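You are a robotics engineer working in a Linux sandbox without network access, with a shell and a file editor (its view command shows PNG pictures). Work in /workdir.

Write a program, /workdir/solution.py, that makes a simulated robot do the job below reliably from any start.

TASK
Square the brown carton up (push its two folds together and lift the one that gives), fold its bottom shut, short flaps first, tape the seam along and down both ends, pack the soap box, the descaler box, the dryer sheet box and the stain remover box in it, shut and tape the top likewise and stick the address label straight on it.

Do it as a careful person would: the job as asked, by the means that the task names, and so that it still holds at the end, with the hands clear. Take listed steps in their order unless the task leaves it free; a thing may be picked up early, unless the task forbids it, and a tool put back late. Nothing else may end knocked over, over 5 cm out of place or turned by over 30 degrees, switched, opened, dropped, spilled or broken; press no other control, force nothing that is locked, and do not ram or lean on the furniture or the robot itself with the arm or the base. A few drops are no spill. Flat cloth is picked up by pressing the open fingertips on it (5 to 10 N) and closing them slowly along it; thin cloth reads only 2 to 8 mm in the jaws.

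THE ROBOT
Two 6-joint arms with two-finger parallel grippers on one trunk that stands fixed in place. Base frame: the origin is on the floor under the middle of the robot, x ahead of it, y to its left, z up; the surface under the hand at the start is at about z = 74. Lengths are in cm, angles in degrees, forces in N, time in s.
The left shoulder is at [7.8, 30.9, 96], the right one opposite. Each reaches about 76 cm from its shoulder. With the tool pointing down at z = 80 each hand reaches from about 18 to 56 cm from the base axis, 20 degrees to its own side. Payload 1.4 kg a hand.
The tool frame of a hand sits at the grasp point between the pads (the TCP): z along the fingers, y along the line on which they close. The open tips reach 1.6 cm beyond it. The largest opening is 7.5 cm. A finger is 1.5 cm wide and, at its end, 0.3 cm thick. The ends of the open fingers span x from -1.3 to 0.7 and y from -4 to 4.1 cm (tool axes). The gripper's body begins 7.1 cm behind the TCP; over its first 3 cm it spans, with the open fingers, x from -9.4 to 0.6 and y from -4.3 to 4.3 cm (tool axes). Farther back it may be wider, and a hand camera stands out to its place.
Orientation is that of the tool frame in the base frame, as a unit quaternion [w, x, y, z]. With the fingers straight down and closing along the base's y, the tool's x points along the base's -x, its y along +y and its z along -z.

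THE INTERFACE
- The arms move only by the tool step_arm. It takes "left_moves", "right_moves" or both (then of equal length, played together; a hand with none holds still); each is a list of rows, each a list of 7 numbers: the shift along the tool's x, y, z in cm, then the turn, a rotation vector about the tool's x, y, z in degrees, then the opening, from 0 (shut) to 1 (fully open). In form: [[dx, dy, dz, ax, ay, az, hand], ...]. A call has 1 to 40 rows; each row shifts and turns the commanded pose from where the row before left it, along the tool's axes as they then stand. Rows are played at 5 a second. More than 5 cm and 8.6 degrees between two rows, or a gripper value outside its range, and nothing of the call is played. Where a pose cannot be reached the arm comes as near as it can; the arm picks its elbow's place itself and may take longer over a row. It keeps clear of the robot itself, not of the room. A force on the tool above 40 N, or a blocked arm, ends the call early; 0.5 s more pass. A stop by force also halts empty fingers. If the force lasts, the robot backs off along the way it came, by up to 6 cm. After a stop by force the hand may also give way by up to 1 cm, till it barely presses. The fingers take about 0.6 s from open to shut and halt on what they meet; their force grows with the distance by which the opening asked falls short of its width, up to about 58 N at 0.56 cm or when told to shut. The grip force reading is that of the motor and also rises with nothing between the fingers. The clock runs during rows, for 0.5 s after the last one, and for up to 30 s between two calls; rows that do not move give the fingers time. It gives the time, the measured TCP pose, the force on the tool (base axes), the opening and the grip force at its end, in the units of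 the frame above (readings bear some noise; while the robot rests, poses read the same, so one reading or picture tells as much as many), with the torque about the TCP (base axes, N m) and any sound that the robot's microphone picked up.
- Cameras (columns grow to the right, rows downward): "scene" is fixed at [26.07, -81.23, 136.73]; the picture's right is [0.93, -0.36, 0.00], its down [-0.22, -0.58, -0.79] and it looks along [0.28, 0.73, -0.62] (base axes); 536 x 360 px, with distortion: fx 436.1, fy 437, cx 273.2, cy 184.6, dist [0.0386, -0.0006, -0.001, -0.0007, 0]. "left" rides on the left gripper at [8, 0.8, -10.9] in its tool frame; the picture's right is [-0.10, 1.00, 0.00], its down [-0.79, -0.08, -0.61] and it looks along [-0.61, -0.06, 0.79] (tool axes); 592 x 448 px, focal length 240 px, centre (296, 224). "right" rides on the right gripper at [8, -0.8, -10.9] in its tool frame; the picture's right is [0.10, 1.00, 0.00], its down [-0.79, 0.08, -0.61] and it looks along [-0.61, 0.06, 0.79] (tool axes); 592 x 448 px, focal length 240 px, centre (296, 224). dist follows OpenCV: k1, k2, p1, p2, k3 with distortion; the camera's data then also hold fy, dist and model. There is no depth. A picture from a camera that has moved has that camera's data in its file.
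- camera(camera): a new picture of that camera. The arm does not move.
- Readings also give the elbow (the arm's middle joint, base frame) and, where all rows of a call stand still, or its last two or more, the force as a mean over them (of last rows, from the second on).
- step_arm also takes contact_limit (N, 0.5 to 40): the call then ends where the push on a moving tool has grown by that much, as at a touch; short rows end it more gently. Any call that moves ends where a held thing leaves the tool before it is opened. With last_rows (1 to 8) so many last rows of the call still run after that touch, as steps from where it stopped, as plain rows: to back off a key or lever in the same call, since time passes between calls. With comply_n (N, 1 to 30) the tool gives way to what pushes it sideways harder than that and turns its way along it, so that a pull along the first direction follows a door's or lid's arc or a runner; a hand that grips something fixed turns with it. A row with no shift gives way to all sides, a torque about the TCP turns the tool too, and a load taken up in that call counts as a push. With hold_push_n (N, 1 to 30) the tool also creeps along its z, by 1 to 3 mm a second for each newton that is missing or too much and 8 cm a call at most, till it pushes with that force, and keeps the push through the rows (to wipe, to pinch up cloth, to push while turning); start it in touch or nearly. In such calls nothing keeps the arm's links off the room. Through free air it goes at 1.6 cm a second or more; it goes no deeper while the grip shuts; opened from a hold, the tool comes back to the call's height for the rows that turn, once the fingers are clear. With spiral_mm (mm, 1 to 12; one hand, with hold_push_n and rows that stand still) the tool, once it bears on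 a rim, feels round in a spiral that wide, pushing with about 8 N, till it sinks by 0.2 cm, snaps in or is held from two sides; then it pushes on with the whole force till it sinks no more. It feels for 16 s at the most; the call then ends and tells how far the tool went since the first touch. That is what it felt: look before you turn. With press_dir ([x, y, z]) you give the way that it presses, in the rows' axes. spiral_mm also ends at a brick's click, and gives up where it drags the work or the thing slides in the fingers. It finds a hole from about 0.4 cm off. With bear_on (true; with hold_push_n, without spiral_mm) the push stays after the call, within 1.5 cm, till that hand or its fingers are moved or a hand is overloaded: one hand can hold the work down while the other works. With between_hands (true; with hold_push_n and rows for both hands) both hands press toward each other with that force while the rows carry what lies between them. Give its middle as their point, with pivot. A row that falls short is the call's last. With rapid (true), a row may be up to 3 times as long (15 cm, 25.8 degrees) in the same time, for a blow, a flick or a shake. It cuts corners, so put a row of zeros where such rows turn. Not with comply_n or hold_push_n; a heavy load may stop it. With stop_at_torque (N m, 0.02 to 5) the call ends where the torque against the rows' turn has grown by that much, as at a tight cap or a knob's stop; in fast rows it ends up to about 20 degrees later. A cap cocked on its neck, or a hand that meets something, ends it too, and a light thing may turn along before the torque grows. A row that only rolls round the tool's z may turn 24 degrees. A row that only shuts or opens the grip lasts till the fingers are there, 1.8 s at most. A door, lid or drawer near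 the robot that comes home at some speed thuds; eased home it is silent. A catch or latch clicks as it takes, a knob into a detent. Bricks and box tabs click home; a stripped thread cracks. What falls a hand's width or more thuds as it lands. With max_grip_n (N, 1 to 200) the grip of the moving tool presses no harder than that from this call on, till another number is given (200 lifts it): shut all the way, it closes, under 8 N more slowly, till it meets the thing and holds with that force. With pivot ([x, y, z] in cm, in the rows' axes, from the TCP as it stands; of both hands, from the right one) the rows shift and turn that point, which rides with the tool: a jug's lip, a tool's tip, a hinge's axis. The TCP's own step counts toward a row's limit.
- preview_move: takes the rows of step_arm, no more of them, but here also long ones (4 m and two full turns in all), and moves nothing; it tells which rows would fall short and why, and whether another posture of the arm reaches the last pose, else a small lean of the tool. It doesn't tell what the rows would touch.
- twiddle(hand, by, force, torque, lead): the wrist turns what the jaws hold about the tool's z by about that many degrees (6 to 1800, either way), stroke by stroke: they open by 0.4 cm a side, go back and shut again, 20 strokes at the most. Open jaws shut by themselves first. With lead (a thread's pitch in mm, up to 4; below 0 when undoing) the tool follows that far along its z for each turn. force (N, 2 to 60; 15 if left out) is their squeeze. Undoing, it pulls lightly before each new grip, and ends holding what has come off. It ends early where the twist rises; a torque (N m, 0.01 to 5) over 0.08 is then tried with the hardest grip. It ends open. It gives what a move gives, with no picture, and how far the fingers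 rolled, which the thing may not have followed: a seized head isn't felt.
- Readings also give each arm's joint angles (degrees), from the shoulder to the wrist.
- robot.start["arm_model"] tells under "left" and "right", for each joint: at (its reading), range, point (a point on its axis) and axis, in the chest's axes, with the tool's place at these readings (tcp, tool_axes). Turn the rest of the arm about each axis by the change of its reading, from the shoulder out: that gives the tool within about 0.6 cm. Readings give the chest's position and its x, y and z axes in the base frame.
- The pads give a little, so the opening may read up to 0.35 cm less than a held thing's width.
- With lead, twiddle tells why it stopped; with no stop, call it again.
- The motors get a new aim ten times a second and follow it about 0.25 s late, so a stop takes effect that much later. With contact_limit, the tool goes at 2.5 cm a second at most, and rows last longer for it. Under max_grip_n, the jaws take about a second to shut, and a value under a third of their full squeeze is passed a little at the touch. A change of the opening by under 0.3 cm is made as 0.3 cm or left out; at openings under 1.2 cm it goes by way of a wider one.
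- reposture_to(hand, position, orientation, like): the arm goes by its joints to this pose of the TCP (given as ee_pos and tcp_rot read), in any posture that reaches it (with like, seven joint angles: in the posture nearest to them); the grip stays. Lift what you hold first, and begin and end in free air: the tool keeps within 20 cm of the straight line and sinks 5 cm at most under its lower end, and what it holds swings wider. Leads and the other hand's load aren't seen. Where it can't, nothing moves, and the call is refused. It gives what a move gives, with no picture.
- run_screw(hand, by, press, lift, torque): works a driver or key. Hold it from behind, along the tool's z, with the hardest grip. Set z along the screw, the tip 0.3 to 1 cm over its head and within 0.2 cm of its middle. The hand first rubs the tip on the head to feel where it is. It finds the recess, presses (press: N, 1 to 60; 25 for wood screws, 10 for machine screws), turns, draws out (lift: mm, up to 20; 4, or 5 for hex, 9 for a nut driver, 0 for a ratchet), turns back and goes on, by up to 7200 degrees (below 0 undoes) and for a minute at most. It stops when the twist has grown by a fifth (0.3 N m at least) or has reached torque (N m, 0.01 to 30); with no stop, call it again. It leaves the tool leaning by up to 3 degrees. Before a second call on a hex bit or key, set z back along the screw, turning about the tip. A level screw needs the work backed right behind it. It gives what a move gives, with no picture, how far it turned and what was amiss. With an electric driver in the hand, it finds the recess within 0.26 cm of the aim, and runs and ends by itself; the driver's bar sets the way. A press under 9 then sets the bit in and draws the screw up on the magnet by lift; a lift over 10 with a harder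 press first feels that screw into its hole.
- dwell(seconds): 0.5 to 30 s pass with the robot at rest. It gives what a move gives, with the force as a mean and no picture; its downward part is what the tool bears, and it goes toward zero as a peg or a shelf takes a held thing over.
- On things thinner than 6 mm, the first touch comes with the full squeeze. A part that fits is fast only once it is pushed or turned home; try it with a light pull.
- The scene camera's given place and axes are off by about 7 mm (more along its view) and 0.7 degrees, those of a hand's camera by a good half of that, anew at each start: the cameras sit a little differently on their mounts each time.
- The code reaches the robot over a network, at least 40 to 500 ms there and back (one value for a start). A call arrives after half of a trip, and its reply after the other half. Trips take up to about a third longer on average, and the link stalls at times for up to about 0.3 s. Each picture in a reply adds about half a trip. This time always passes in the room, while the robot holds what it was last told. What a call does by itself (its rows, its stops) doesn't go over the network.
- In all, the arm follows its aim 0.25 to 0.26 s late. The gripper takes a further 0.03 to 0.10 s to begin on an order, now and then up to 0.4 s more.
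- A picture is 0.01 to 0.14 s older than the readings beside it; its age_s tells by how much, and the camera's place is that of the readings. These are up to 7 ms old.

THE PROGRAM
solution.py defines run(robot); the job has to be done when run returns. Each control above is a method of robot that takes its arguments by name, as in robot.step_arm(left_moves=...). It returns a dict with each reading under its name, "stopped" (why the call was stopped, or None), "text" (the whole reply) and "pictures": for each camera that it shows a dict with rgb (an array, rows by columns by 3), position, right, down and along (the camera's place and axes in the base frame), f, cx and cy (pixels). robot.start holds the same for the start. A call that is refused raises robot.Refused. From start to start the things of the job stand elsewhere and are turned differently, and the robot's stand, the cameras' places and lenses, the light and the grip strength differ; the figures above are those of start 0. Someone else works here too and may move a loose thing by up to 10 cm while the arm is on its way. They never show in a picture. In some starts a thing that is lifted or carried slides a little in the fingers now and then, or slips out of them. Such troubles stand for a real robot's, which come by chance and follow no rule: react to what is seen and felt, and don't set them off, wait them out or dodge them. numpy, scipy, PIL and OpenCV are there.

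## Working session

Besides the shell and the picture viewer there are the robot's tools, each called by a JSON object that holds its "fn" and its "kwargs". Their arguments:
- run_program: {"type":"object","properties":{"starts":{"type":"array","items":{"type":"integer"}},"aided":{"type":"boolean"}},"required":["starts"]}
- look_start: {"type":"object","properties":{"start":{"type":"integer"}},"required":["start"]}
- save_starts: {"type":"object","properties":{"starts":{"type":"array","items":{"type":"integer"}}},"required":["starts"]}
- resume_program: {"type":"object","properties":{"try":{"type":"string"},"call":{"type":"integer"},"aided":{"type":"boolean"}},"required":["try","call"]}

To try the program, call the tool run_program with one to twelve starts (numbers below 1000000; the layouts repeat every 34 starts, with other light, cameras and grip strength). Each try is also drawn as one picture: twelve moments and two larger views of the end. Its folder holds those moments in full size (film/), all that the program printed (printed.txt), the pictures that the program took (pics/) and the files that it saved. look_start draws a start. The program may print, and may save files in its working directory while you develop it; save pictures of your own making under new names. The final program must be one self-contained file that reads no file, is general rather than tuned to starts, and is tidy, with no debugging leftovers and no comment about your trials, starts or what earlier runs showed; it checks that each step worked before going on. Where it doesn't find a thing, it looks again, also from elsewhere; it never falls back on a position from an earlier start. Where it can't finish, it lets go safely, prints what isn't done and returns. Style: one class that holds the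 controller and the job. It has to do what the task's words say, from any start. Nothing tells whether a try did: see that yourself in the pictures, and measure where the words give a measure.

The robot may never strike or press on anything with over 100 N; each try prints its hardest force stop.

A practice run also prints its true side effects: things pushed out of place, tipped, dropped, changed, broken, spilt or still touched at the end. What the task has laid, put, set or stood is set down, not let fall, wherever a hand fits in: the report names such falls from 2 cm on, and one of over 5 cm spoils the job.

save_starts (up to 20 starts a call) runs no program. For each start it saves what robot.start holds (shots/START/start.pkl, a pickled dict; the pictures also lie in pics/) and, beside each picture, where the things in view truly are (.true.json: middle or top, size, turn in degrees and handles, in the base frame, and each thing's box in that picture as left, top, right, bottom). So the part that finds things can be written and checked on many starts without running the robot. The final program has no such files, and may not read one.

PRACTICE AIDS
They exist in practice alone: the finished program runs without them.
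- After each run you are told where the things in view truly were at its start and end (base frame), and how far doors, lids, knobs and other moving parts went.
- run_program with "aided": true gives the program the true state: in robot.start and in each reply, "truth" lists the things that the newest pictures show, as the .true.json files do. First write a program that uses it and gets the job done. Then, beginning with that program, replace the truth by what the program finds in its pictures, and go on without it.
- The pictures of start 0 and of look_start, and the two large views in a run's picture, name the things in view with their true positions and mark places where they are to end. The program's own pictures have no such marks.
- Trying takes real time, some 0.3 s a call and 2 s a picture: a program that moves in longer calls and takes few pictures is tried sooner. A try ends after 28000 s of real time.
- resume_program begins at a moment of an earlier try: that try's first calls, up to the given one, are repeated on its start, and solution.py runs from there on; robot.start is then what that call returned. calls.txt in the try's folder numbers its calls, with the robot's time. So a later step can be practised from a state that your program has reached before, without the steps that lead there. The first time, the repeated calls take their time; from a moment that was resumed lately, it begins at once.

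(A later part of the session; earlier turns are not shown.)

```bash
cd /workdir && sed -n 400,730p src/e_job.py
```

```text
            self.travel(RIGHT, self.at(-2.5, 11, 9), tool(0)[0], 0)
            self.move(left=self.roll_far_flap(64), step=1, turn=4)
            self.reach(RIGHT, (self.at(-1.5, 9, 6.5),))
            if self.fold(RIGHT, self.at(-1.5, 7.5, 0.35), -self.axes[:, 1], tool, 90, giving_way, force=4, ease=20) > 74:
                return
            self.move(right=[(self.tip(RIGHT) + self.axes @ vec(0, 3, 3), tool(0)[0]), (self.at(-2.5, 11, 9), None)], step=2)
            self.see_carton([RIGHT], flaps=[(60, 20)])
        raise RuntimeError('the near flap stuck')

    def shut_far_flap(self):
        """The left hand lets go of the far flap and takes over the holding of both long flaps."""
        self.move(left=self.far_flap_grip(37), step=1, turn=4)
        self.grip(LEFT, 0.3)
        self.move(left=[self.far_flap_grip(37, 13), (self.at(15, -3, 7), self.axes @ down(180, 55), 1)])
        self.press_long_flaps(-1.2)
        self.move(right=[(self.tip(RIGHT) + Z, self.pose(RIGHT)[1]), (self.at(-6, 6, 7), None)], step=2)
        self.set_carton(upper=SHUT)

    def press_long_flaps(self, v):
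        """Come down on the long flaps with the left hand's jaws across the seam, starting so far to the near side."""
        across, aside = self.axes @ down(180, 42), ZERO
        self.move(left=(self.at(8, v, 8.5), across, 1))
        self.reach(LEFT, (self.at(HOLD, v, 6.5),))
        for shift, height, opening, force in ((0.8, 4.4, 1, 1), (0.4, 3.4, 1, 4), (0, 2.2, 0.85, 8), (0, 0.9, 0.45, 16)):
            goal = self.at(HOLD, shift * v, height)
            self.move(left=(*pushing(LEFT, goal + aside, across, -force * (Z + 0.2 * self.axes[:, 0]), max_lag=11), opening), step=1, wait=1)
            aside = aside + 0.8 * self.axes[:, 1] * ((goal - self.tip(LEFT)) @ self.axes[:, 1])

    # ------------------------------------------------------------------ taping

    def set_gun(self, x, y, yaw):
        """Note where the gun's roll lies and the heading from its handle to its head."""
        self.gun = vec(x, y, yaw)
        for name, (middle, half) in GUN_PARTS.items():
            self.obstacles[name] = (*self.on_gun(middle), half)

    def on_gun(self, point, axes=np.eye(3), pose=None):
        """A point and axes of the lying gun, in the base frame."""
        x, y, yaw = self.gun if pose is None else pose
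        frame = rot(Z, yaw)
        return vec(x, y, TABLE + GUN_HEIGHT) + (point - ROLL) @ frame.T, frame @ axes

    def gun_trouble(self, grip, pose):
        """How awkward it is for the right hand to take the lying gun in this grip; inf where it cannot."""
        p, axes = self.on_gun(*GUN_GRIPS[grip], pose)
        q, margin = self.posture(RIGHT, p, axes)
        margin = min(margin, self.posture(RIGHT, p - 6 * axes[:, 2], axes)[1] + 4)
        gap = self.clearance(RIGHT, q, 1, (*GUN_PARTS, 'table', 'arm')) if margin > 4 else 0
        balls, others = self.on_gun(GUN_BALLS[:, :3], pose=pose)[0], [box for name, box in self.obstacles.items() if name not in GUN_PARTS]
        room, past_carton = ((box_distance(balls, *boxes) - GUN_BALLS[:, 3]).min() for boxes in (others, [self.obstacles['carton']]))
        if gap < 0.5 or (past_carton < 2 and pose is not self.gun):
            return np.inf
        nearness = 2 * max(0, 2.5 - room)**2 + 2 * max(0, 4.5 - past_carton)**2 + 2 * max(0, 3 - gap)**2
        return 0.02 * max(0, 18 - margin)**2 + nearness + 60 * (1 - self.table_round(pose, 6))

    def table_round(self, place, radius):
        """The share of a circle round this place that lies on the table."""
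        return sample(self.on_table, (place + radius * RING - GRID[0, 0])[:, 1::-1]).mean()

    def plan_gun_way(self, arrival):
        """The easiest way to move the lying gun, as a list of (grip, pose); arrival gives the cost of ending so."""
        turns = round(360 / GUN_STEP[2])
        x, y, yaw = map(round, (self.gun - self.gun_home) / GUN_STEP)
        first, troubles = (x, y, yaw % turns), {}
        queue = [(0, False, [(grip, *first)]) for grip in range(len(GUN_GRIPS))]

        def held(node):
            return node[0], self.gun if node[1:] == first else self.gun_home + GUN_STEP * node[1:]

        while queue:
            cost, arrived, way = heapq.heappop(queue)
            grip, x, y, yaw = node = way[-1]
            if arrived:
                return [held(node) for node in way]
            if node in troubles:
                continue
            trouble = troubles[node] = self.gun_trouble(*held(node))
            if trouble == np.inf:
                continue
            cost += trouble * (0.5 if len(way) > 1 and way[-2][0] == grip else 2)
            steps = [((i * i + j * j + k * k)**0.5 * (1.3 if grip else 1), (grip, x + i, y + j, (yaw + k) % turns))
                     for i, j, k in product((-1, 0, 1), repeat=3)]
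            for more, onward in steps + [(9 + trouble, (other, x, y, yaw)) for other in range(len(GUN_GRIPS))]:
                if onward not in troubles:
                    heapq.heappush(queue, (cost + more, False, way + [onward]))
            if (more := arrival(*held(node))) < np.inf:
                heapq.heappush(queue, (cost + more + trouble, True, way))
        raise RuntimeError('the tape gun is out of reach')

    def gun_aim(self, roller, gun_axes, force=ZERO, borne=1):
        """Aim for the roller of the held gun; the hand bears this share of its weight."""
        axes = gun_axes @ self.held_gun.T
        weight = Z * GUN_WEIGHT * borne
        return pushing(RIGHT, roller, axes, force + weight, np.cross(gun_axes @ (GUN_MASS_CENTRE - ROLLER), weight), self.roller)

    def over_table(self, rise, borne=1):
        """Aim that holds the gun flat, so high over where it is noted to lie."""
        return self.gun_aim(*self.on_gun(ROLLER + rise * Z), borne=borne)

    def grasp_gun(self, grip):
        """Look at the gun from close by and take its handle. False if it lies elsewhere or was missed."""
        expected, (p, axes) = self.gun, self.on_gun(*grip)
        above = self.need(RIGHT, [(0.3 * (10 - back) + 0.2 * abs(aside), p - back * axes[:, 2] + aside * axes[:, 0])
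                                  for back in (10, 8, 6) for aside in (0, 3, -3)], lambda p: [(p, axes, 1)], GUN_PARTS)
        self.travel(RIGHT, above, axes, 1)
        self.see_gun()
        if norm(wrap(self.gun - expected) / GUN_STEP) > 0.7:
            return False
        p, axes = self.on_gun(*grip)
        self.reach(RIGHT, (p - 5 * axes[:, 2], axes), (p, None))
        self.grip(RIGHT, 0, max_grip_n=200)
        self.held_gun = grip[1].T
        self.roller = self.held_gun @ (ROLLER - grip[0]) + TIP
        if 1.7 < self.gap(RIGHT) < 2.7:
            self.load[RIGHT] = np.column_stack([(GUN_BALLS[:, :3] - ROLLER) @ self.held_gun.T + self.roller, GUN_BALLS[:, 3]])
            return True
        self.release_gun()
        return False

    def release_gun(self):
        self.load[RIGHT] = EMPTY
        self.set_gun(*self.gun)
        self.grip(RIGHT, 1)
        self.move(right=(self.tip(RIGHT) - 7 * self.aim(RIGHT)[1][:, 2], None))

    def lay_gun_down(self):
        self.move(right=[self.over_table(0.5), self.over_table(0, 0)], point=self.roller, step=1, wait=2)
        self.release_gun()

    def bring_gun(self, arrival):
        """Move the gun, close over the table and changing grips as needed, to where arrival is cheapest; it ends in the hand."""
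        for attempt in range(12):
            way = self.plan_gun_way(arrival)
            grip, aims = way[0][0], []
            self.trace('gun way ' + ' '.join(f'{g}:{pose}' for (g, pose), (h, _) in zip(way, way[1:] + [(-1, 0)]) if g != h))
            if not self.grasp_gun(GUN_GRIPS[grip]):
                continue
            leg = list(takewhile(lambda held: held[0] == grip, way))
            for _, pose in leg:
                self.set_gun(*pose)
                aims.append(self.over_table(0.3, 0.7) if grip else self.over_table(2.5))
            try:
                self.move(right=aims, point=self.roller, step=2.5, turn=5, wait=1)
            except Lost:
                self.find_gun()
                continue
            if len(leg) == len(way):
                return
            self.lay_gun_down()
        raise RuntimeError('the tape gun could not be taken')

    def take_gun(self):
        """Bring the gun beside the carton's right end and stand it up there, its roller in the left camera's sight."""
        start = self.at(-HALF_LONG - 6, 0, 3), working_gun(heading(self.axes[:, 0]), 25)

        def arrival(grip, pose):
            if grip or (norm(self.on_gun(GUN_BALLS[:, :3], pose=pose)[0][:, :2] - self.spot) - GUN_BALLS[:, 3]).min() < 16:
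                return np.inf
            way = 0.3 * abs(wrap(pose[2] - heading(start[1][:, 2]))) + 0.5 * norm((self.on_gun(GUN_GRIPS[0][0], pose=pose)[0] - start[0])[:2])
            return way + 30 * (1 - self.table_round(pose, 15))

        for attempt in range(4):
            self.bring_gun(arrival)
            for name in GUN_PARTS:
                del self.obstacles[name]
            try:
                self.move(right=self.over_table(5), point=self.roller, step=2)
                return self.travel(RIGHT, *self.gun_aim(*start), point=self.roller, speed=0.7)
            except Lost:
                self.find_gun()
        raise RuntimeError('the tape gun could not be held')

    def put_gun_down(self):
        self.travel(RIGHT, *self.over_table(5), point=self.roller, speed=0.7)
        self.lay_gun_down()

    def roll(self, *way):
        """Lead the roller through (u, w, lean, push along u, push down), making good what the tape holds back."""
        for u, w, lean, along, onto in way:
            goal, push, ahead = self.at(u, 0, LID + w), self.axes[:, 0] * along - Z * onto, self.axes[:, 0]
            free = np.eye(3) - np.outer(push, push) / max(push @ push, 1e-9)
            self.drag = free @ self.drag
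            for attempt in range(3):
                aim = self.gun_aim(goal + self.drag, working_gun(heading(ahead), lean), push)
                self.move(right=aim, point=self.roller, step=0.8, wait=1)
                error = goal - self.tip(RIGHT, self.roller)
                self.trace(f'roller error {error @ self.axes}')
                if onto and error[2] > 2 and u < 9:
                    raise RuntimeError('the roller slipped off the carton')
                error = free @ error - ahead * min(0, ahead @ error) * (onto and u < 0)  # never back towards the edge
                self.drag = np.clip(self.drag + 0.7 * error, -3, 3)
                if norm(error @ self.axes * vec(1, 1.4, 1)) < 0.7:
                    break

    def hold_long_flaps(self):
        """See to it that the left hand holds both long flaps shut."""
        for attempt in range(4):
            if norm(self.tip(LEFT) - self.at(HOLD, 0, 0.9)) < 3:
                if self.see_seam():
                    return
                self.move(left=[(self.tip(LEFT) + Z, self.axes @ down(180, 42)), (self.at(8, 0, 9), None, 1)], step=2)
                self.see_carton([LEFT], flaps=[TENT[2:], SHUT[2:]])
            self.travel(LEFT, self.at(8, 0, 10), self.axes @ down(180, 42), 1)
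            self.press_long_flaps(0)
        raise RuntimeError('the long flaps did not shut')

    def tape(self):
        """Tape the upper seam, if need be again and pressing harder, until one strip covers it and both ends."""
        for attempt in range(5):
            self.whole = False
            try:
                self.tape_seam(min(attempt, 2))
            except RuntimeError as trouble:
                self.trace(f'TROUBLE {trouble}')
                with suppress(RuntimeError):
                    self.free_hands(LEFT, RIGHT)
                with suppress(RuntimeError):
                    self.find_gun()
            if self.see_tape() and (self.whole or attempt > 2):
                return
            if norm(self.centre[:2] - self.taping_spot) > 3.5 or abs(heading(self.axes[:, 0]) - TAPE_YAW) > 10:
                with suppress(RuntimeError):
                    self.shift(self.taping_spot, TAPE_YAW, self.centre[2] - TABLE - 1)
        raise RuntimeError('the tape does not cover the seam and both ends')

    def tape_seam(self, harder):
        """Roll tape up the right end, along the seam and down the left end, and note whether it stayed whole."""
        beside = self.need(LEFT, [(0.15 * abs(yaw - 132) + 0.1 * abs(tilt - 60), self.axes @ down(yaw, tilt, -60))
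                                  for yaw in (132, 140, 148, 156) for tilt in (60, 66)],
                           lambda axes: [(self.at(7, -5.6, w), axes, 0) for w in (4, 0.8)], ('carton', 'arm'))
        wall, side, top = HALF_LONG + 1.45, 6.5 + harder, 10 + harder / 2
        self.take_gun()
        self.hold_long_flaps()
        self.drag, self.heard = ZERO, ''
        for look in range(3):
            self.roll((-wall - 3, 3, 25, 0, 0))
            offset = self.see_roller()
            self.roller = self.roller + offset * self.axes[:, 1] @ self.pose(RIGHT)[1]
            if abs(offset) < 0.8:
                break
        self.roll((-wall - 4, -3, 8, 0, 0))
        for force in (side, side + 2):
            self.roll((-wall - 1, -4.7, 4, 0, 0), (-wall, -4.7, 4, force, 0), (-wall, -3, 7, force, 0))
            if 'rip' in self.heard:
                break
        else:
            raise RuntimeError('the tape did not stick')
        self.trace(f'wall {(self.tip(RIGHT, self.roller) - self.at(-wall, 0, 0)) @ self.axes[:, 0]:.1f}')
        self.roll((-wall, -1.5, 15, force, 0), (-wall, -1, 18, 1, 0), (-wall, 2.2, 25, 0, 0), (-9.6, 2.2, 25, 0, 0),
                  (-9.6, 1.3, 25, 0, top - 1), (-7.5, 1.3, 25, 0, top), (-5, 1.3, 25, 0, top), (-5, 1.3, 25, 0, 6))
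        self.move(left=[(self.at(HOLD, 0, 1.2), self.axes @ down(180, 42)), (self.at(9.5, 0, 2.4), None), (self.at(17, -2, 3.5), None, 0)], step=2)
        self.travel(LEFT, self.at(7, -5.6, 4), beside)
        self.move(left=[(self.at(7, -5.6, 1.5), None), pushing(LEFT, self.at(7, -5.6, 0.8), beside, -11 * Z, max_lag=11)], step=1, wait=1)
        self.roll((-5, 1.3, 25, 0, top), (-1, 1.3, 36, 0, top), (3, 1.3, 44, 0, top), (7, 1.3, 48, 0, top), (9.7, 1.3, 48, 0, top - 1), (9.9, 1.3, 48, 0, 2),
                  (wall + 0.7, 1, 50, 0, 0), (wall + 0.7, -1.2, 53, 0, 0), *[(wall, w, 53, -side, 0) for w in (-1.2, -2.5, -3.8)])
        self.whole = 'snap' not in self.heard
        self.roll((wall, -5, 53, -side, 0))
        self.drag = ZERO
        self.roll((wall, -5, 53, -1, 0), (wall + 2, -5, 50, 0, 0), (wall + 10, -4, 42, 0, 0), (wall + 7, 2, 40, 0, 0), (wall - 2, 5, 35, 0, 0))
        self.move(left=[(self.at(7, -5.6, 0.8), beside), (self.at(7, -5.6, 2.6), None)], step=1, wait=1)
        self.move(left=(self.at(12, -10, 6), None))
        self.trace(f'tape [whole {self.whole}')
        self.put_gun_down()

    # ------------------------------------------------------------------ turning over

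    def carry(self, way, overhang=0):
        """Take the carton between the fingertips, by its short walls, and lead it through the states
        (middle between the tips, yaw, turn of the hands about that line, squeeze, push down)."""
        sides, tools, fix = {LEFT: 1, RIGHT: -1}, {}, {LEFT: ZERO, RIGHT: ZERO}

        def place(hand, middle, yaw, out=0):
            under = max(0, -sides[hand] * overhang)  # under a wall that leans over, the tip sits higher and comes from farther out
            rise = 0.06 * under + max(0, 1.5 * (out - 1.5))
            return middle + rot(Z, yaw) @ X * sides[hand] * (HALF_LONG + 0.7 + out + sin(under) * (rise + out)) + Z * rise

        def hold(hand, tool, middle, yaw, turn, squeeze=0, weight=0, out=0):
            p, axes = place(hand, middle, yaw, out), rot(Z, yaw) @ rot(X, turn) @ tool
            if squeeze:
                p, axes = pushing(hand, p, axes, -rot(Z, yaw) @ X * sides[hand] * squeeze - Z * weight / 2, max_lag=12)
            return p + fix[hand] * bool(squeeze), axes, 0

        def go(*states, step=1):
            """False if a tip is held up or has slipped off its wall."""
            self.move(**{hand: [hold(hand, tools[hand], *state) for state in states] for hand in sides}, step=step, turn=4, wait=1)
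            middle, yaw = states[-1][:2]
            errors = {hand: (place(hand, middle, yaw) - self.tip(hand)) @ rot(Z, yaw) for hand in sides}
            for hand, error in errors.items():
                fix[hand] = np.clip(fix[hand] + 0.5 * rot(Z, yaw) @ (error * vec(0, 1, 1)), -2, 2)
            self.trace(f'carry {errors[LEFT]} {errors[RIGHT]}')
            return errors[LEFT][0] - errors[RIGHT][0] < 3.2 and min(error[2] for error in errors.values()) > -2.5

        first, last = (*way[0][:3], 0, 0), (*way[-1][:3], 0, 0)
        for hand, side in sides.items():
            options = [(0.05 * abs(lean - 42) + 0.03 * abs(ahead) + 0.02 * abs(roll),
                        rot(Y, side * (lean - 0.7 * side * overhang)) @ rot(X, -ahead) @ down(-90, 0, roll))
                       for lean in (42, 34, 50, 58) for ahead in (0, 15, -15, 30, 45, 60) for roll in (0, -25, 25, -50, 50)]
            tests = [(*first, 4), (*last, 4)] + way[::-1]
            tools[hand] = self.choose(hand, options, lambda tool: (hold(hand, tool, *state) for state in tests),
                                      ignore=('carton', 'arm'), room=min(2.5, way[0][0][2] - TABLE - 0.3))
            if tools[hand] is None:
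                raise RuntimeError(f'the {hand} hand cannot reach the side of the carton')
        for hand in sides:
            self.travel(hand, *hold(hand, tools[hand], *first, 4))
        go((*first, 1.5), first, (*first[:3], 2))
        for before, state in zip([first] + way, way):
            if not go(state, step=max(1, (state[0] - before[0])[2] / 3)):
                last = ((self.tip(LEFT) + self.tip(RIGHT)) / 2, *state[1:3], 0, 0)
                break
        go(last, (*last, 1.5), (*last, 4))

    def shift(self, place, yaw, height):
        """Set the carton down at another place and heading, holding it at this height."""
        start, end, start_yaw = vec(*self.centre[:2], TABLE + height), vec(*place, TABLE + height), heading(self.axes[:, 0])
        way = [(start + (end - start) * t + Z * lift, start_yaw + (yaw - start_yaw) * t, 0, 6)
               for t, lift in ((0, 0), (0.05, 0.7), (0.5, 0.7), (1, 0.7), (1, 0))]
        self.carry(way)
        self.set_carton(vec(*place, self.centre[2]), rot(Z, yaw - start_yaw) @ self.axes)
        self.see_carton()

    def turn_over(self):
        """Lift the carton by the rim of its open end, so that it swings round and hangs with that end up."""
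        self.shift(self.spot, FOLD_YAW, 11.5)
        rim = 3.9
        for attempt in range(3):
            yaw, start = heading(self.axes[:, 0]), self.centre + self.axes[:, 2] * (rim if self.upper == OPEN else -rim)
            lowest = CARD + HALF_HIGH + rim
            way = [(start, yaw, -25, 4), (start, yaw, -25, 7), (vec(*start[:2], TABLE + 15.5), yaw, -25, 7)]
            way += [(vec(*self.spot, TABLE + height), FOLD_YAW, 20, 7, push)
                    for height, push in ((15, 0), (15, 0), (12, 0), (lowest + 0.8, 0), (lowest, 2))]
            self.carry(way)
```

```bash
cd /workdir && sed -n 730,1049p src/e_job.py; cat src/b_things.py
```

```text
            self.carry(way)
            self.set_carton(vec(*self.spot, TABLE + lowest - rim), rot(Z, FOLD_YAW), upper=OPEN, lower=SHUT)
            self.see_how_it_lies()
            if self.upper == OPEN and self.axes[2, 2] > 0.5:
                return
        raise RuntimeError('the carton did not turn over')

    # ------------------------------------------------------------------ the boxes

    def set_box(self, name, place, yaw, size=None):
        if size is not None:
            self.sizes[name] = size
        self.obstacles[name] = (vec(*place[:2], TABLE + self.sizes[name][2] / 2), rot(Z, yaw), self.sizes[name] / 2)

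    def box_grips(self, packing):
        """Ways to take a box: (cost, (tip's place along the box, tilt, its heading, misalignment, lean across))."""
        if packing:
            return [(0, (-2.3, -23, turn, 0, 0)) for turn in (0, 180)]
        return [(0.03 * abs(tilt - 10) + 0.3 * abs(along) + 0.004 * skew**2 + 0.008 * lean**2, (along, tilt, turn, skew, lean))
                for along in (0.5, -1.5, 2) for tilt in (10, 25, 40, 53) for turn in (0, 180)
                for skew in (0, 15, -15, 30, -30) for lean in (0, 12, -12, 24, -24)]

    def box_poses(self, name, centre, frame, grip):
        """Tip poses above and at a box, and the box's pose in the hand once the jaws have aligned it."""
        along, tilt, turn, skew, lean = grip
        _, width, height = self.sizes[name]
        held = frame @ rot(Z, turn + skew) @ rot(X, lean)
        axes = held @ down(0, tilt)
        rise = max(1.6, height - 2, 0.6 + 0.03 * tilt) + 0.02 * abs(lean)
        tip = centre + frame @ rot(Z, turn) @ X * along + Z * (rise - height / 2)
        opening = min(1, (width + 2.2 + 0.06 * (abs(skew) + abs(lean))) / 7.5)
        back = Z * 7 if tilt < 30 else Z * 5 - 4 * axes[:, 2]
        return [(tip + back, axes, opening), (tip, axes, opening)], (axes.T @ (centre - tip) * vec(1, 0, 1), axes.T @ held)

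    def plan_grasp(self, hand, name, packing=False, pose=None, prefer=None):
        centre, frame = pose or self.obstacles[name][:2]
        options = self.box_grips(packing)
        chance = np.random.default_rng(self.misses[name]).random(len(options)) * 3 * (self.misses[name] > 1 and not packing)
        return self.choose(hand, [(cost + more - (grip == prefer), grip) for (cost, grip), more in zip(options, chance)],
                           lambda grip: self.box_poses(name, centre, frame, grip)[0][::-1], ignore=(name, 'arm'), room=0.6)

    def take_box(self, hand, name, packing=False):
        """Grasp and lift a box. Returns its pose in the hand, or None if that did not work."""
        grip = None
        for look in range(4):
            grip = self.plan_grasp(hand, name, packing, prefer=grip)
            if grip is None:
                return None
            (above, at), (offset, turn) = self.box_poses(name, *self.obstacles[name][:2], grip)
            if look and norm(self.tip(hand) - above[0]) < 5.5 and norm(turn_between(self.aim(hand)[1], above[1])) < 35:
                break
            self.travel(hand, *self.need(hand, [(1, above), (0, (above[0] + 3 * Z, *above[1:]))], lambda pose: [pose], (name, 'arm')))
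            self.see_box(hand, name)
        self.travel(hand, *above)
        if self.reach(hand, (at[0] + 0.45 * (above[0] - at[0]),), at, within=1.2):
            self.grip(hand, 0, max_grip_n=BOX_GRIP)
            self.move(**{hand: [(at[0] + 3 * Z, None), (above[0], None)]}, step=2)
        if abs(self.gap(hand) - self.sizes[name][1]) > 0.7:
            if self.command[hand][2] == 0 and self.gap(hand) > 2.8:
                self.move(**{hand: (at[0], None)}, step=2)
            self.grip(hand, 1)
            self.move(**{hand: above[:2]}, step=2)
            self.misses[name] += 1
            self.find_box(name)
            return None
        del self.obstacles[name]
        self.load[hand] = np.array([[*(TIP + offset + turn[:, 0] * side * 2), 3.2] for side in (-1, 1)])
        return offset, turn

    def drop_pose(self, held, centre, frame, opening=0):
        axes = frame @ held[1].T
        return centre - axes @ held[0], axes, opening

    def let_go(self, hand, name, spare):
        self.load[hand] = EMPTY
        self.move(**{hand: (None, None, (self.sizes[name][1] + spare) / 7.5)}, wait=3)

    def move_box(self, hand, name, places):
        """Take a box to the best of the (cost, (x, y, yaw)) places that is free."""
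        held = self.take_box(hand, name)
        if held is None:
            return False
        height, opening = TABLE + self.sizes[name][2] / 2 + 0.3, min(1, (self.sizes[name][1] + 2) / 7.5)

        def poses(place):
            return [self.drop_pose(held, vec(*place[:2], height + rise), rot(Z, place[2]), opening) for rise in (0, 7)]

        place = self.choose(hand, [(cost, (x, y, yaw + turn)) for cost, (x, y, yaw) in places for turn in (0, 180)],
                            poses, ignore=('table', 'arm'), room=1)
        if place is None:
            raise RuntimeError(f'there is no free place for the {name}')
        at, above = poses(place)
        self.travel(hand, *above[:2])
        self.reach(hand, at[:2])
        self.let_go(hand, name, 2)
        self.set_box(name, place, place[2])
        self.move(**{hand: (above[0] + 2 * Z, None)}, step=2)
        return True

    def outline_of(self, name, pose=None):
        """Points round a box's foot."""
        centre, axes = pose or self.obstacles[name][:2]
        return centre + (FOOT * self.sizes[name] / 2) @ axes.T

    def needed_space(self):
        """Blocks of the space in which the carton is squared up, moved and turned."""
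        yaw, u = heading(self.axes[:, 0]), self.axes[:, 0]
        start, goal = vec(*self.centre[:2], TABLE) + 7.5 * u, vec(*self.spot, TABLE)
        space = [(start + 13 * u, rot(Z, yaw), vec(4.5, 5, 9))] + [(goal, rot(Z, a), vec(12.5, 10, 9)) for a in (FOLD_YAW, TAPE_YAW)]
        space.append((vec(*self.folding_spot[:2], TABLE), rot(Z, FOLD_YAW), vec(14.5, 10, 9)))
        for t in np.linspace(0, 1, 5):
            middle, frame = start + (vec(*self.lying_spot, TABLE) - start) * t, rot(Z, yaw + (FOLD_YAW - yaw) * t)
            space += [(middle, frame, vec(11.5, 13.4, 9)), (middle + 13 * frame[:, 0], frame, vec(4.5, 4.5, 9))]
        return space

    def free_places(self, name, xs, ys, yaws, keep_off=()):
        """(cost, place) for the places on the bare table that leave room round the box."""
        places, others = [], [box for other, box in self.obstacles.items() if other != name]
        for place in ((x, y, yaw) for x in xs for y in ys for yaw in yaws if x > self.table_edge + 5):
            foot = self.outline_of(name, (vec(*place[:2], TABLE + 0.5), rot(Z, place[2])))
            room = box_distance(foot, *others).min()
            if room > 1.5 and foot[:, 0].min() > self.table_edge + 1 and (not keep_off or box_distance(foot, *keep_off).min() > 1):
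                places.append((0.6 * max(0, 4 - room)**2 + 0.3 * max(0, self.table_edge + 9 - place[0]), place))
        return places

    def grasp_cost(self, hand, name, packing=False, pose=None):
        self.plan_grasp(hand, name, packing, pose)
        return self.chosen_cost

    def clear_space(self):
        """Set aside the boxes that are in the way, or that the standing carton would put out of reach."""
        space, flat = self.needed_space(), self.obstacles['carton']
        standing = (vec(*self.spot, TABLE + 9), np.eye(3), vec(8, 11, 9))
        for attempt in range(16):
            self.obstacles['carton'] = standing
            waiting = [name for name in BOXES if box_distance(self.outline_of(name), *space).min() < 0
                       or (self.obstacles[name][0][1] < 0 and min(self.grasp_cost(hand, name) for hand in OTHER) > 6)]
            self.obstacles['carton'] = flat
            if not waiting:
                return
            cost, hand, name = min((self.grasp_cost(hand, name) + 4 * (hand == RIGHT), hand, name) for hand in OTHER for name in waiting)
            here = self.obstacles[name][0]
            places = self.free_places(name, range(26, 58, 3), range(-2, 40, 3), range(-60, 61, 30), space)
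            self.fetch(hand, name, lambda: self.move_box(hand, name, [(cost + 0.03 * norm(place[:2] - here[:2]), place) for cost, place in places]))
        raise RuntimeError('the boxes could not be set aside')

    def fetch(self, hand, name, action):
        """Do something with a box; if it has left the fingers on the way, find it again."""
        self.park(OTHER[hand])
        try:
            action()
        except Lost:
            self.grip(hand, 1)
            self.find_box(name)

    def handover_places(self, name):
        """Places beside the carton from which the right hand can take a box for packing."""
        places = []
        for cost, place in self.free_places(name, range(26, 53, 3), range(-6, 10, 3), (-30, -45, -15, 0, 15)):
            pose = (vec(*place[:2], TABLE + self.sizes[name][2] / 2), rot(Z, place[2]))
            if self.grasp_cost(RIGHT, name, True, pose) < 2.5:
                places.append((cost + self.chosen_cost + 0.05 * abs(place[1]), place))
        return places

    def put_in(self, name):
        """Lower a box into the emptiest quarter of the carton, the hand leaning towards the carton's middle."""
        end, side = min(QUARTERS, key=lambda quarter: round(self.filled[quarter], 1))
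        held = self.take_box(RIGHT, name, packing=True)
        if held is None:
            return
        _, width, height = self.sizes[name]
        along = self.axes @ rot(Z, 90 + 90 * end)

        def pose(u, v, rise, lean):
            frame = along @ rot(X, -lean * side * end)
            corner = self.centre + self.axes @ vec(u * end, v * side, 0)
            corner[2] = TABLE + FLOOR + rise
            return self.drop_pose(held, corner + frame @ vec(0, -side * end * width / 2, height / 2), frame)[:2]

        edge, lean = (0.2, 2) if side > 0 else (1.4, 20)
        way = [pose(3.2, -width / 2, 18.5, -14 * side), pose(3.2, 0.8 * (side > 0) - width / 2, 8, -3 * side), pose(5.1, edge, 5, lean)]
        with suppress(Lost):
            self.travel(RIGHT, *way[0])
            self.move(right=way[1:] + [pose(5.1, edge, 1, lean), pushing(RIGHT, *pose(5.1, edge, 0, lean), -3 * Z)], step=1.2, turn=5, wait=1)
        placed = len(self.load[RIGHT])
        self.let_go(RIGHT, name, 0.9)
        if box_distance(self.tip(RIGHT), self.obstacles['carton']) < 0:
            self.move(right=[pose for pose in way[::-1] if pose[0][2] > self.tip(RIGHT)[2]], step=1.5, turn=5)
        self.travel(RIGHT, *way[0], 1)
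        shares = self.see_inside(name)
        if placed:
            self.filled[end, side] += 1
        elif sum(shares) > 0.1:
            self.filled = {quarter: self.filled[quarter] + part for quarter, part in zip(QUARTERS, shares)}
        self.see_carton()
        if not placed and sum(shares) <= 0.1:
            self.find_box(name)

    def pack(self):
        for attempt in range(30):
            waiting = [name for name in BOXES if name in self.obstacles]
            if not waiting:
                return
            ready = [name for name in waiting if self.obstacles[name][0][1] < 12 and self.grasp_cost(RIGHT, name, True) < 4]
            if ready:
                self.fetch(RIGHT, ready[0], lambda: self.put_in(ready[0]))
                continue
            cost, hand, name = min((self.grasp_cost(hand, name) + 4 * (hand == RIGHT) + 0.5 * waiting.index(name), hand, name)
                                   for hand in OTHER for name in waiting)
            self.fetch(hand, name, lambda: self.move_box(hand, name, self.handover_places(name)))
        raise RuntimeError('not all boxes could be packed')

    def park(self, hand):
        p, axes = PARKED[hand]
        if norm(self.tip(hand) - p) > 3:
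            self.travel(hand, p, axes, 1)

    # ------------------------------------------------------------------ the label

    def set_label(self, x, y, yaw):
        self.label = (vec(x, y, TABLE + LABEL_HEIGHT), yaw)
        self.obstacles['feeder'] = (self.label[0] + rot(Z, yaw) @ FEEDER[0], rot(Z, yaw), FEEDER[1])
        self.obstacles['label'] = (self.label[0], rot(Z, yaw), LABEL / 2 + 0.7)

    def take_label(self):
        """Pinch the end of the label that stands out of the feeder and peel it off."""
        goal, laid = self.at(LABEL[0] / 2 - 1.6, LABEL_SIDE, LID + 1), self.axes @ rot(Z, 180)
        options = [(0.1 * abs(pitch - 25) + 0.05 * abs(swing), rot(Y, pitch) @ rot(Z, swing) @ down(0, 90, roll))
                   for pitch in (25, 32, 40, 50) for swing in (0, 20, -20, 40, -40) for roll in (90, -90)]

        def on_label(x, z=0):
            return self.label[0] + rot(Z, self.label[1]) @ vec(x + 1.6 - LABEL[0] / 2, 0, z)

        def poses(tool):
            axes = rot(Z, self.label[1]) @ tool
            return [(on_label(0) - 4 * axes[:, 2], axes, 0.45), (on_label(0), axes, 0.45), (goal, laid @ tool, 0)]

        self.label_tool = self.need(LEFT, options, poses, ignore=('feeder', 'label', 'carton', 'arm'))
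        for look in range(3):
            before = poses(self.label_tool)[0]
            self.travel(LEFT, *before)
            self.see_label()
            if norm(poses(self.label_tool)[0][0] - self.tip(LEFT)) < 2:
                break
        self.reach(LEFT, *poses(self.label_tool)[:2], step=1)
        self.grip(LEFT, 0, max_grip_n=200)
        del self.obstacles['label']
        self.move(left=[(on_label(x, z), None) for x, z in ((-1, 1), (-4, 3), (-9, 10))], step=1)
        self.load[LEFT] = np.array([[*(TIP + self.label_tool.T @ vec(*p)), 3.8] for p in ((3, 0, -1.5), (6, 0, -4.5))])

    def stick_label(self):
        """Let the label's free end down on the lid, lay the rest and press it on all over."""
        axes, free = self.axes @ rot(Z, 180) @ self.label_tool, LABEL[0] - 1.6

        def held(rise, back=0):
            return self.at(np.sqrt(free**2 - min(rise, 7)**2) - LABEL[0] / 2 + back, LABEL_SIDE, LID + rise), axes

        options = [(0.02 * abs(tilt - 30) + 0.01 * abs(yaw + 30), self.axes @ down(yaw, tilt))
                   for tilt in (15, 30, 45) for yaw in range(-120, 1, 30)]
        tool = self.choose(RIGHT, options, lambda axes: [(self.at(u, LABEL_SIDE, w), axes, 0) for u, w in ((-13, 6), (5, 1))],
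                           ignore=('carton', 'arm'))

        def dab(u, v, opening):
            above = (self.at(u, LABEL_SIDE + v, LID + 1.3), tool, opening)
            return [above, (*pushing(RIGHT, self.at(u, LABEL_SIDE + v, LID + 0.1), tool, -7 * Z), opening)] + [(None, None)] * 2 + [above]

        self.travel(RIGHT, self.at(-13, LABEL_SIDE, 6), tool, 0)
        self.travel(LEFT, *held(11))
        self.load[LEFT] = EMPTY
        self.move(left=[held(rise) for rise in (7, 5.5, 4, 2.5, 1.5)], step=0.8, wait=1)
        self.move(right=[(self.at(-5, LABEL_SIDE, 4), None)] + dab(-4.8, 0, 0) + dab(-3.2, 0, 0) + dab(-1.6, 0, 0)[:-1], step=1)
        self.move(left=(*held(1.6), 0.2), wait=2)
        self.move(left=[held(1.6, 3), held(3, 8)], step=1)
        self.move(left=held(8, 14))
        self.move(right=dab(-1.6, 0, 0)[-1:] + [p for u in np.arange(0, 5, 1.6) for p in dab(u, 0, 0)], step=1.2)
        self.move(right=(self.at(-12, LABEL_SIDE, 10), None))

    def return_gun(self):
        def arrival(grip, pose):
            return 0 if norm((pose - self.gun_home)[:2]) < 1.5 and abs(wrap(pose[2] - self.gun_home[2])) < 8 else np.inf

        self.bring_gun(arrival)
        self.lay_gun_down()
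        for hand in OTHER:
            self.park(hand)

    def free_hands(self, *hands):
        """Let go and draw back from the work."""
        for hand in hands:
            if len(self.load[hand]) and hand == RIGHT and 'handle' not in self.obstacles:
                self.put_gun_down()
            elif self.clearance(hand, self.joints(hand), self.command[hand][2], ('arm',)) < 1.5:
                self.move(**{hand: (self.tip(hand), self.pose(hand)[1], max(0.4, self.command[hand][2]))}, wait=1)
                self.move(**{hand: (self.tip(hand) + (6 * Z - 4 * self.pose(hand)[1][:, 2]) * (self.tip(hand)[2] < 100), None)}, step=2)

    def work(self):
        """Do the job step by step. Where a step fails, let go and tell what is left."""
        shut = [self.fold_flaps, self.turn_for_taping, self.fold_near_flap, self.shut_far_flap]
        job = {'square the carton up': [self.survey, self.clear_space, self.square_up],
               'fold its bottom shut': [self.bring_to_work_spot, self.stand_up, *shut],
               'tape its bottom': [self.tape],
               'pack the boxes': [self.turn_over, self.pack],
               'fold its top shut': shut,
               'tape its top': [self.tape],
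               'stick the label on': [self.take_label, self.stick_label],
               'put the tape gun back': [self.return_gun]}
        for index, steps in enumerate(job.values()):
            try:
                for step in steps:
                    step()
            except RuntimeError as trouble:
                print(f'Stopped because {trouble}. Not done: {", ".join(list(job)[index:])}.')
                with suppress(RuntimeError):
                    self.free_hands(LEFT, RIGHT)
                return
        print('The carton is packed, taped and labelled.')


def run(robot):
    Packer(robot).work()

# The carton: u along its long side, v along its short side, w along the tube.
HALF_LONG, HALF_SHORT, HALF_HIGH, FLAP, CARD = 10.65, 7.6, 5.05, 7.4, 0.35
CREASES = (10.5, 7.5)  # u and v of the upright creases, on the walls' inner faces
SHORT_HINGE, LID = 4.7, 0.6  # short flaps' hinges above the middle; shut flaps' top above those hinges
FLAT_SKEW = 88
OPEN, TENT, SHUT = (0, 0, 0, 0), (86, 86, 36, 44), (90, 90, 90, 90)  # flap angles: left, right, far, near
FOLD_YAW, TAPE_YAW = 90, 128
HOLD = 6.5  # u at which the left hand holds the long flaps shut

BOXES = {'soap box': vec(8.2, 5.0, 3.2), 'descaler box': vec(8.0, 4.8, 4.2),
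         'dryer sheet box': vec(8.5, 5.2, 3.6), 'stain remover box': vec(7.5, 4.0, 3.6)}

# The tape gun, from a point on its handle: x towards the head, z up while it lies.
ROLLER, ROLL, GUN_MASS_CENTRE = vec(23.5, -3.3, 0), vec(13.2, 2.55, 0), vec(12, 1, 0)
GUN_WEIGHT, GUN_HEIGHT, TAPE_WIDTH = 4.5, 2.9, 4.8
HANDLE, HUB = (vec(1.25, 0, 0), vec(7.2, 1.1, 1.4)), (2.45, 3.75)
GUN_PARTS = {'handle': HANDLE, 'roll': (ROLL, vec(5.2, 5.2, 2.9)), 'roller': (vec(21, -1.5, 0), vec(4, 3.2, 2.9))}
GUN_BALLS = vec((-5, 0, 0, 2), (-1, 0, 0, 2), (6, 0, 0, 2), (*ROLL, 5.8), (19, -1, 0, 3), (*ROLLER, 2.7))
# Grips on its handle: the first is the one for taping, the others serve to slide it about.
GUN_GRIPS = [(vec(5.5, 0, -2), down(0, 20, 180)), (vec(3.5, 0, -2), down(0, 35)), (vec(1.5, 0, -2), down(0, 8)),
             (vec(-1, 0, -1.6), down(0, 55)), (vec(3, 0, -2), down(180, 45))]
GUN_STEP = vec(3.5, 3.5, 20)

LABEL = vec(11.4, 7.6, 0.1)
LABEL_HEIGHT, LABEL_SIDE = 7.5, 2.9
FEEDER = (vec(2.6, 0, -3.75), vec(5.9, 6, 3.75))  # from the label's middle, x away from its free end


def working_gun(yaw, lean):
    """Axes of the gun standing on its roller, its handle leaning towards the heading yaw."""
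    return rot(Z, yaw) @ rot(Y, lean) @ np.column_stack([-Z, -X, Y])



PARKED = {LEFT: (vec(25, 48, 98), down(35, 10)), RIGHT: (vec(22, -55, 99), down(-55, 15))}
BOX_GRIP, FLOOR = 25, 0.8
QUARTERS = [(1, -1), (1, 1), (-1, -1), (-1, 1)]  # of the carton's floor, by the signs of u and v
GRID = vec(*[[(x, y, TABLE) for y in range(-72, 51)] for x in range(12, 91)])
FOOT = vec(*[(x, y, 0) for x in (-1, -0.5, 0, 0.5, 1) for y in (-1, 0, 1)])
```

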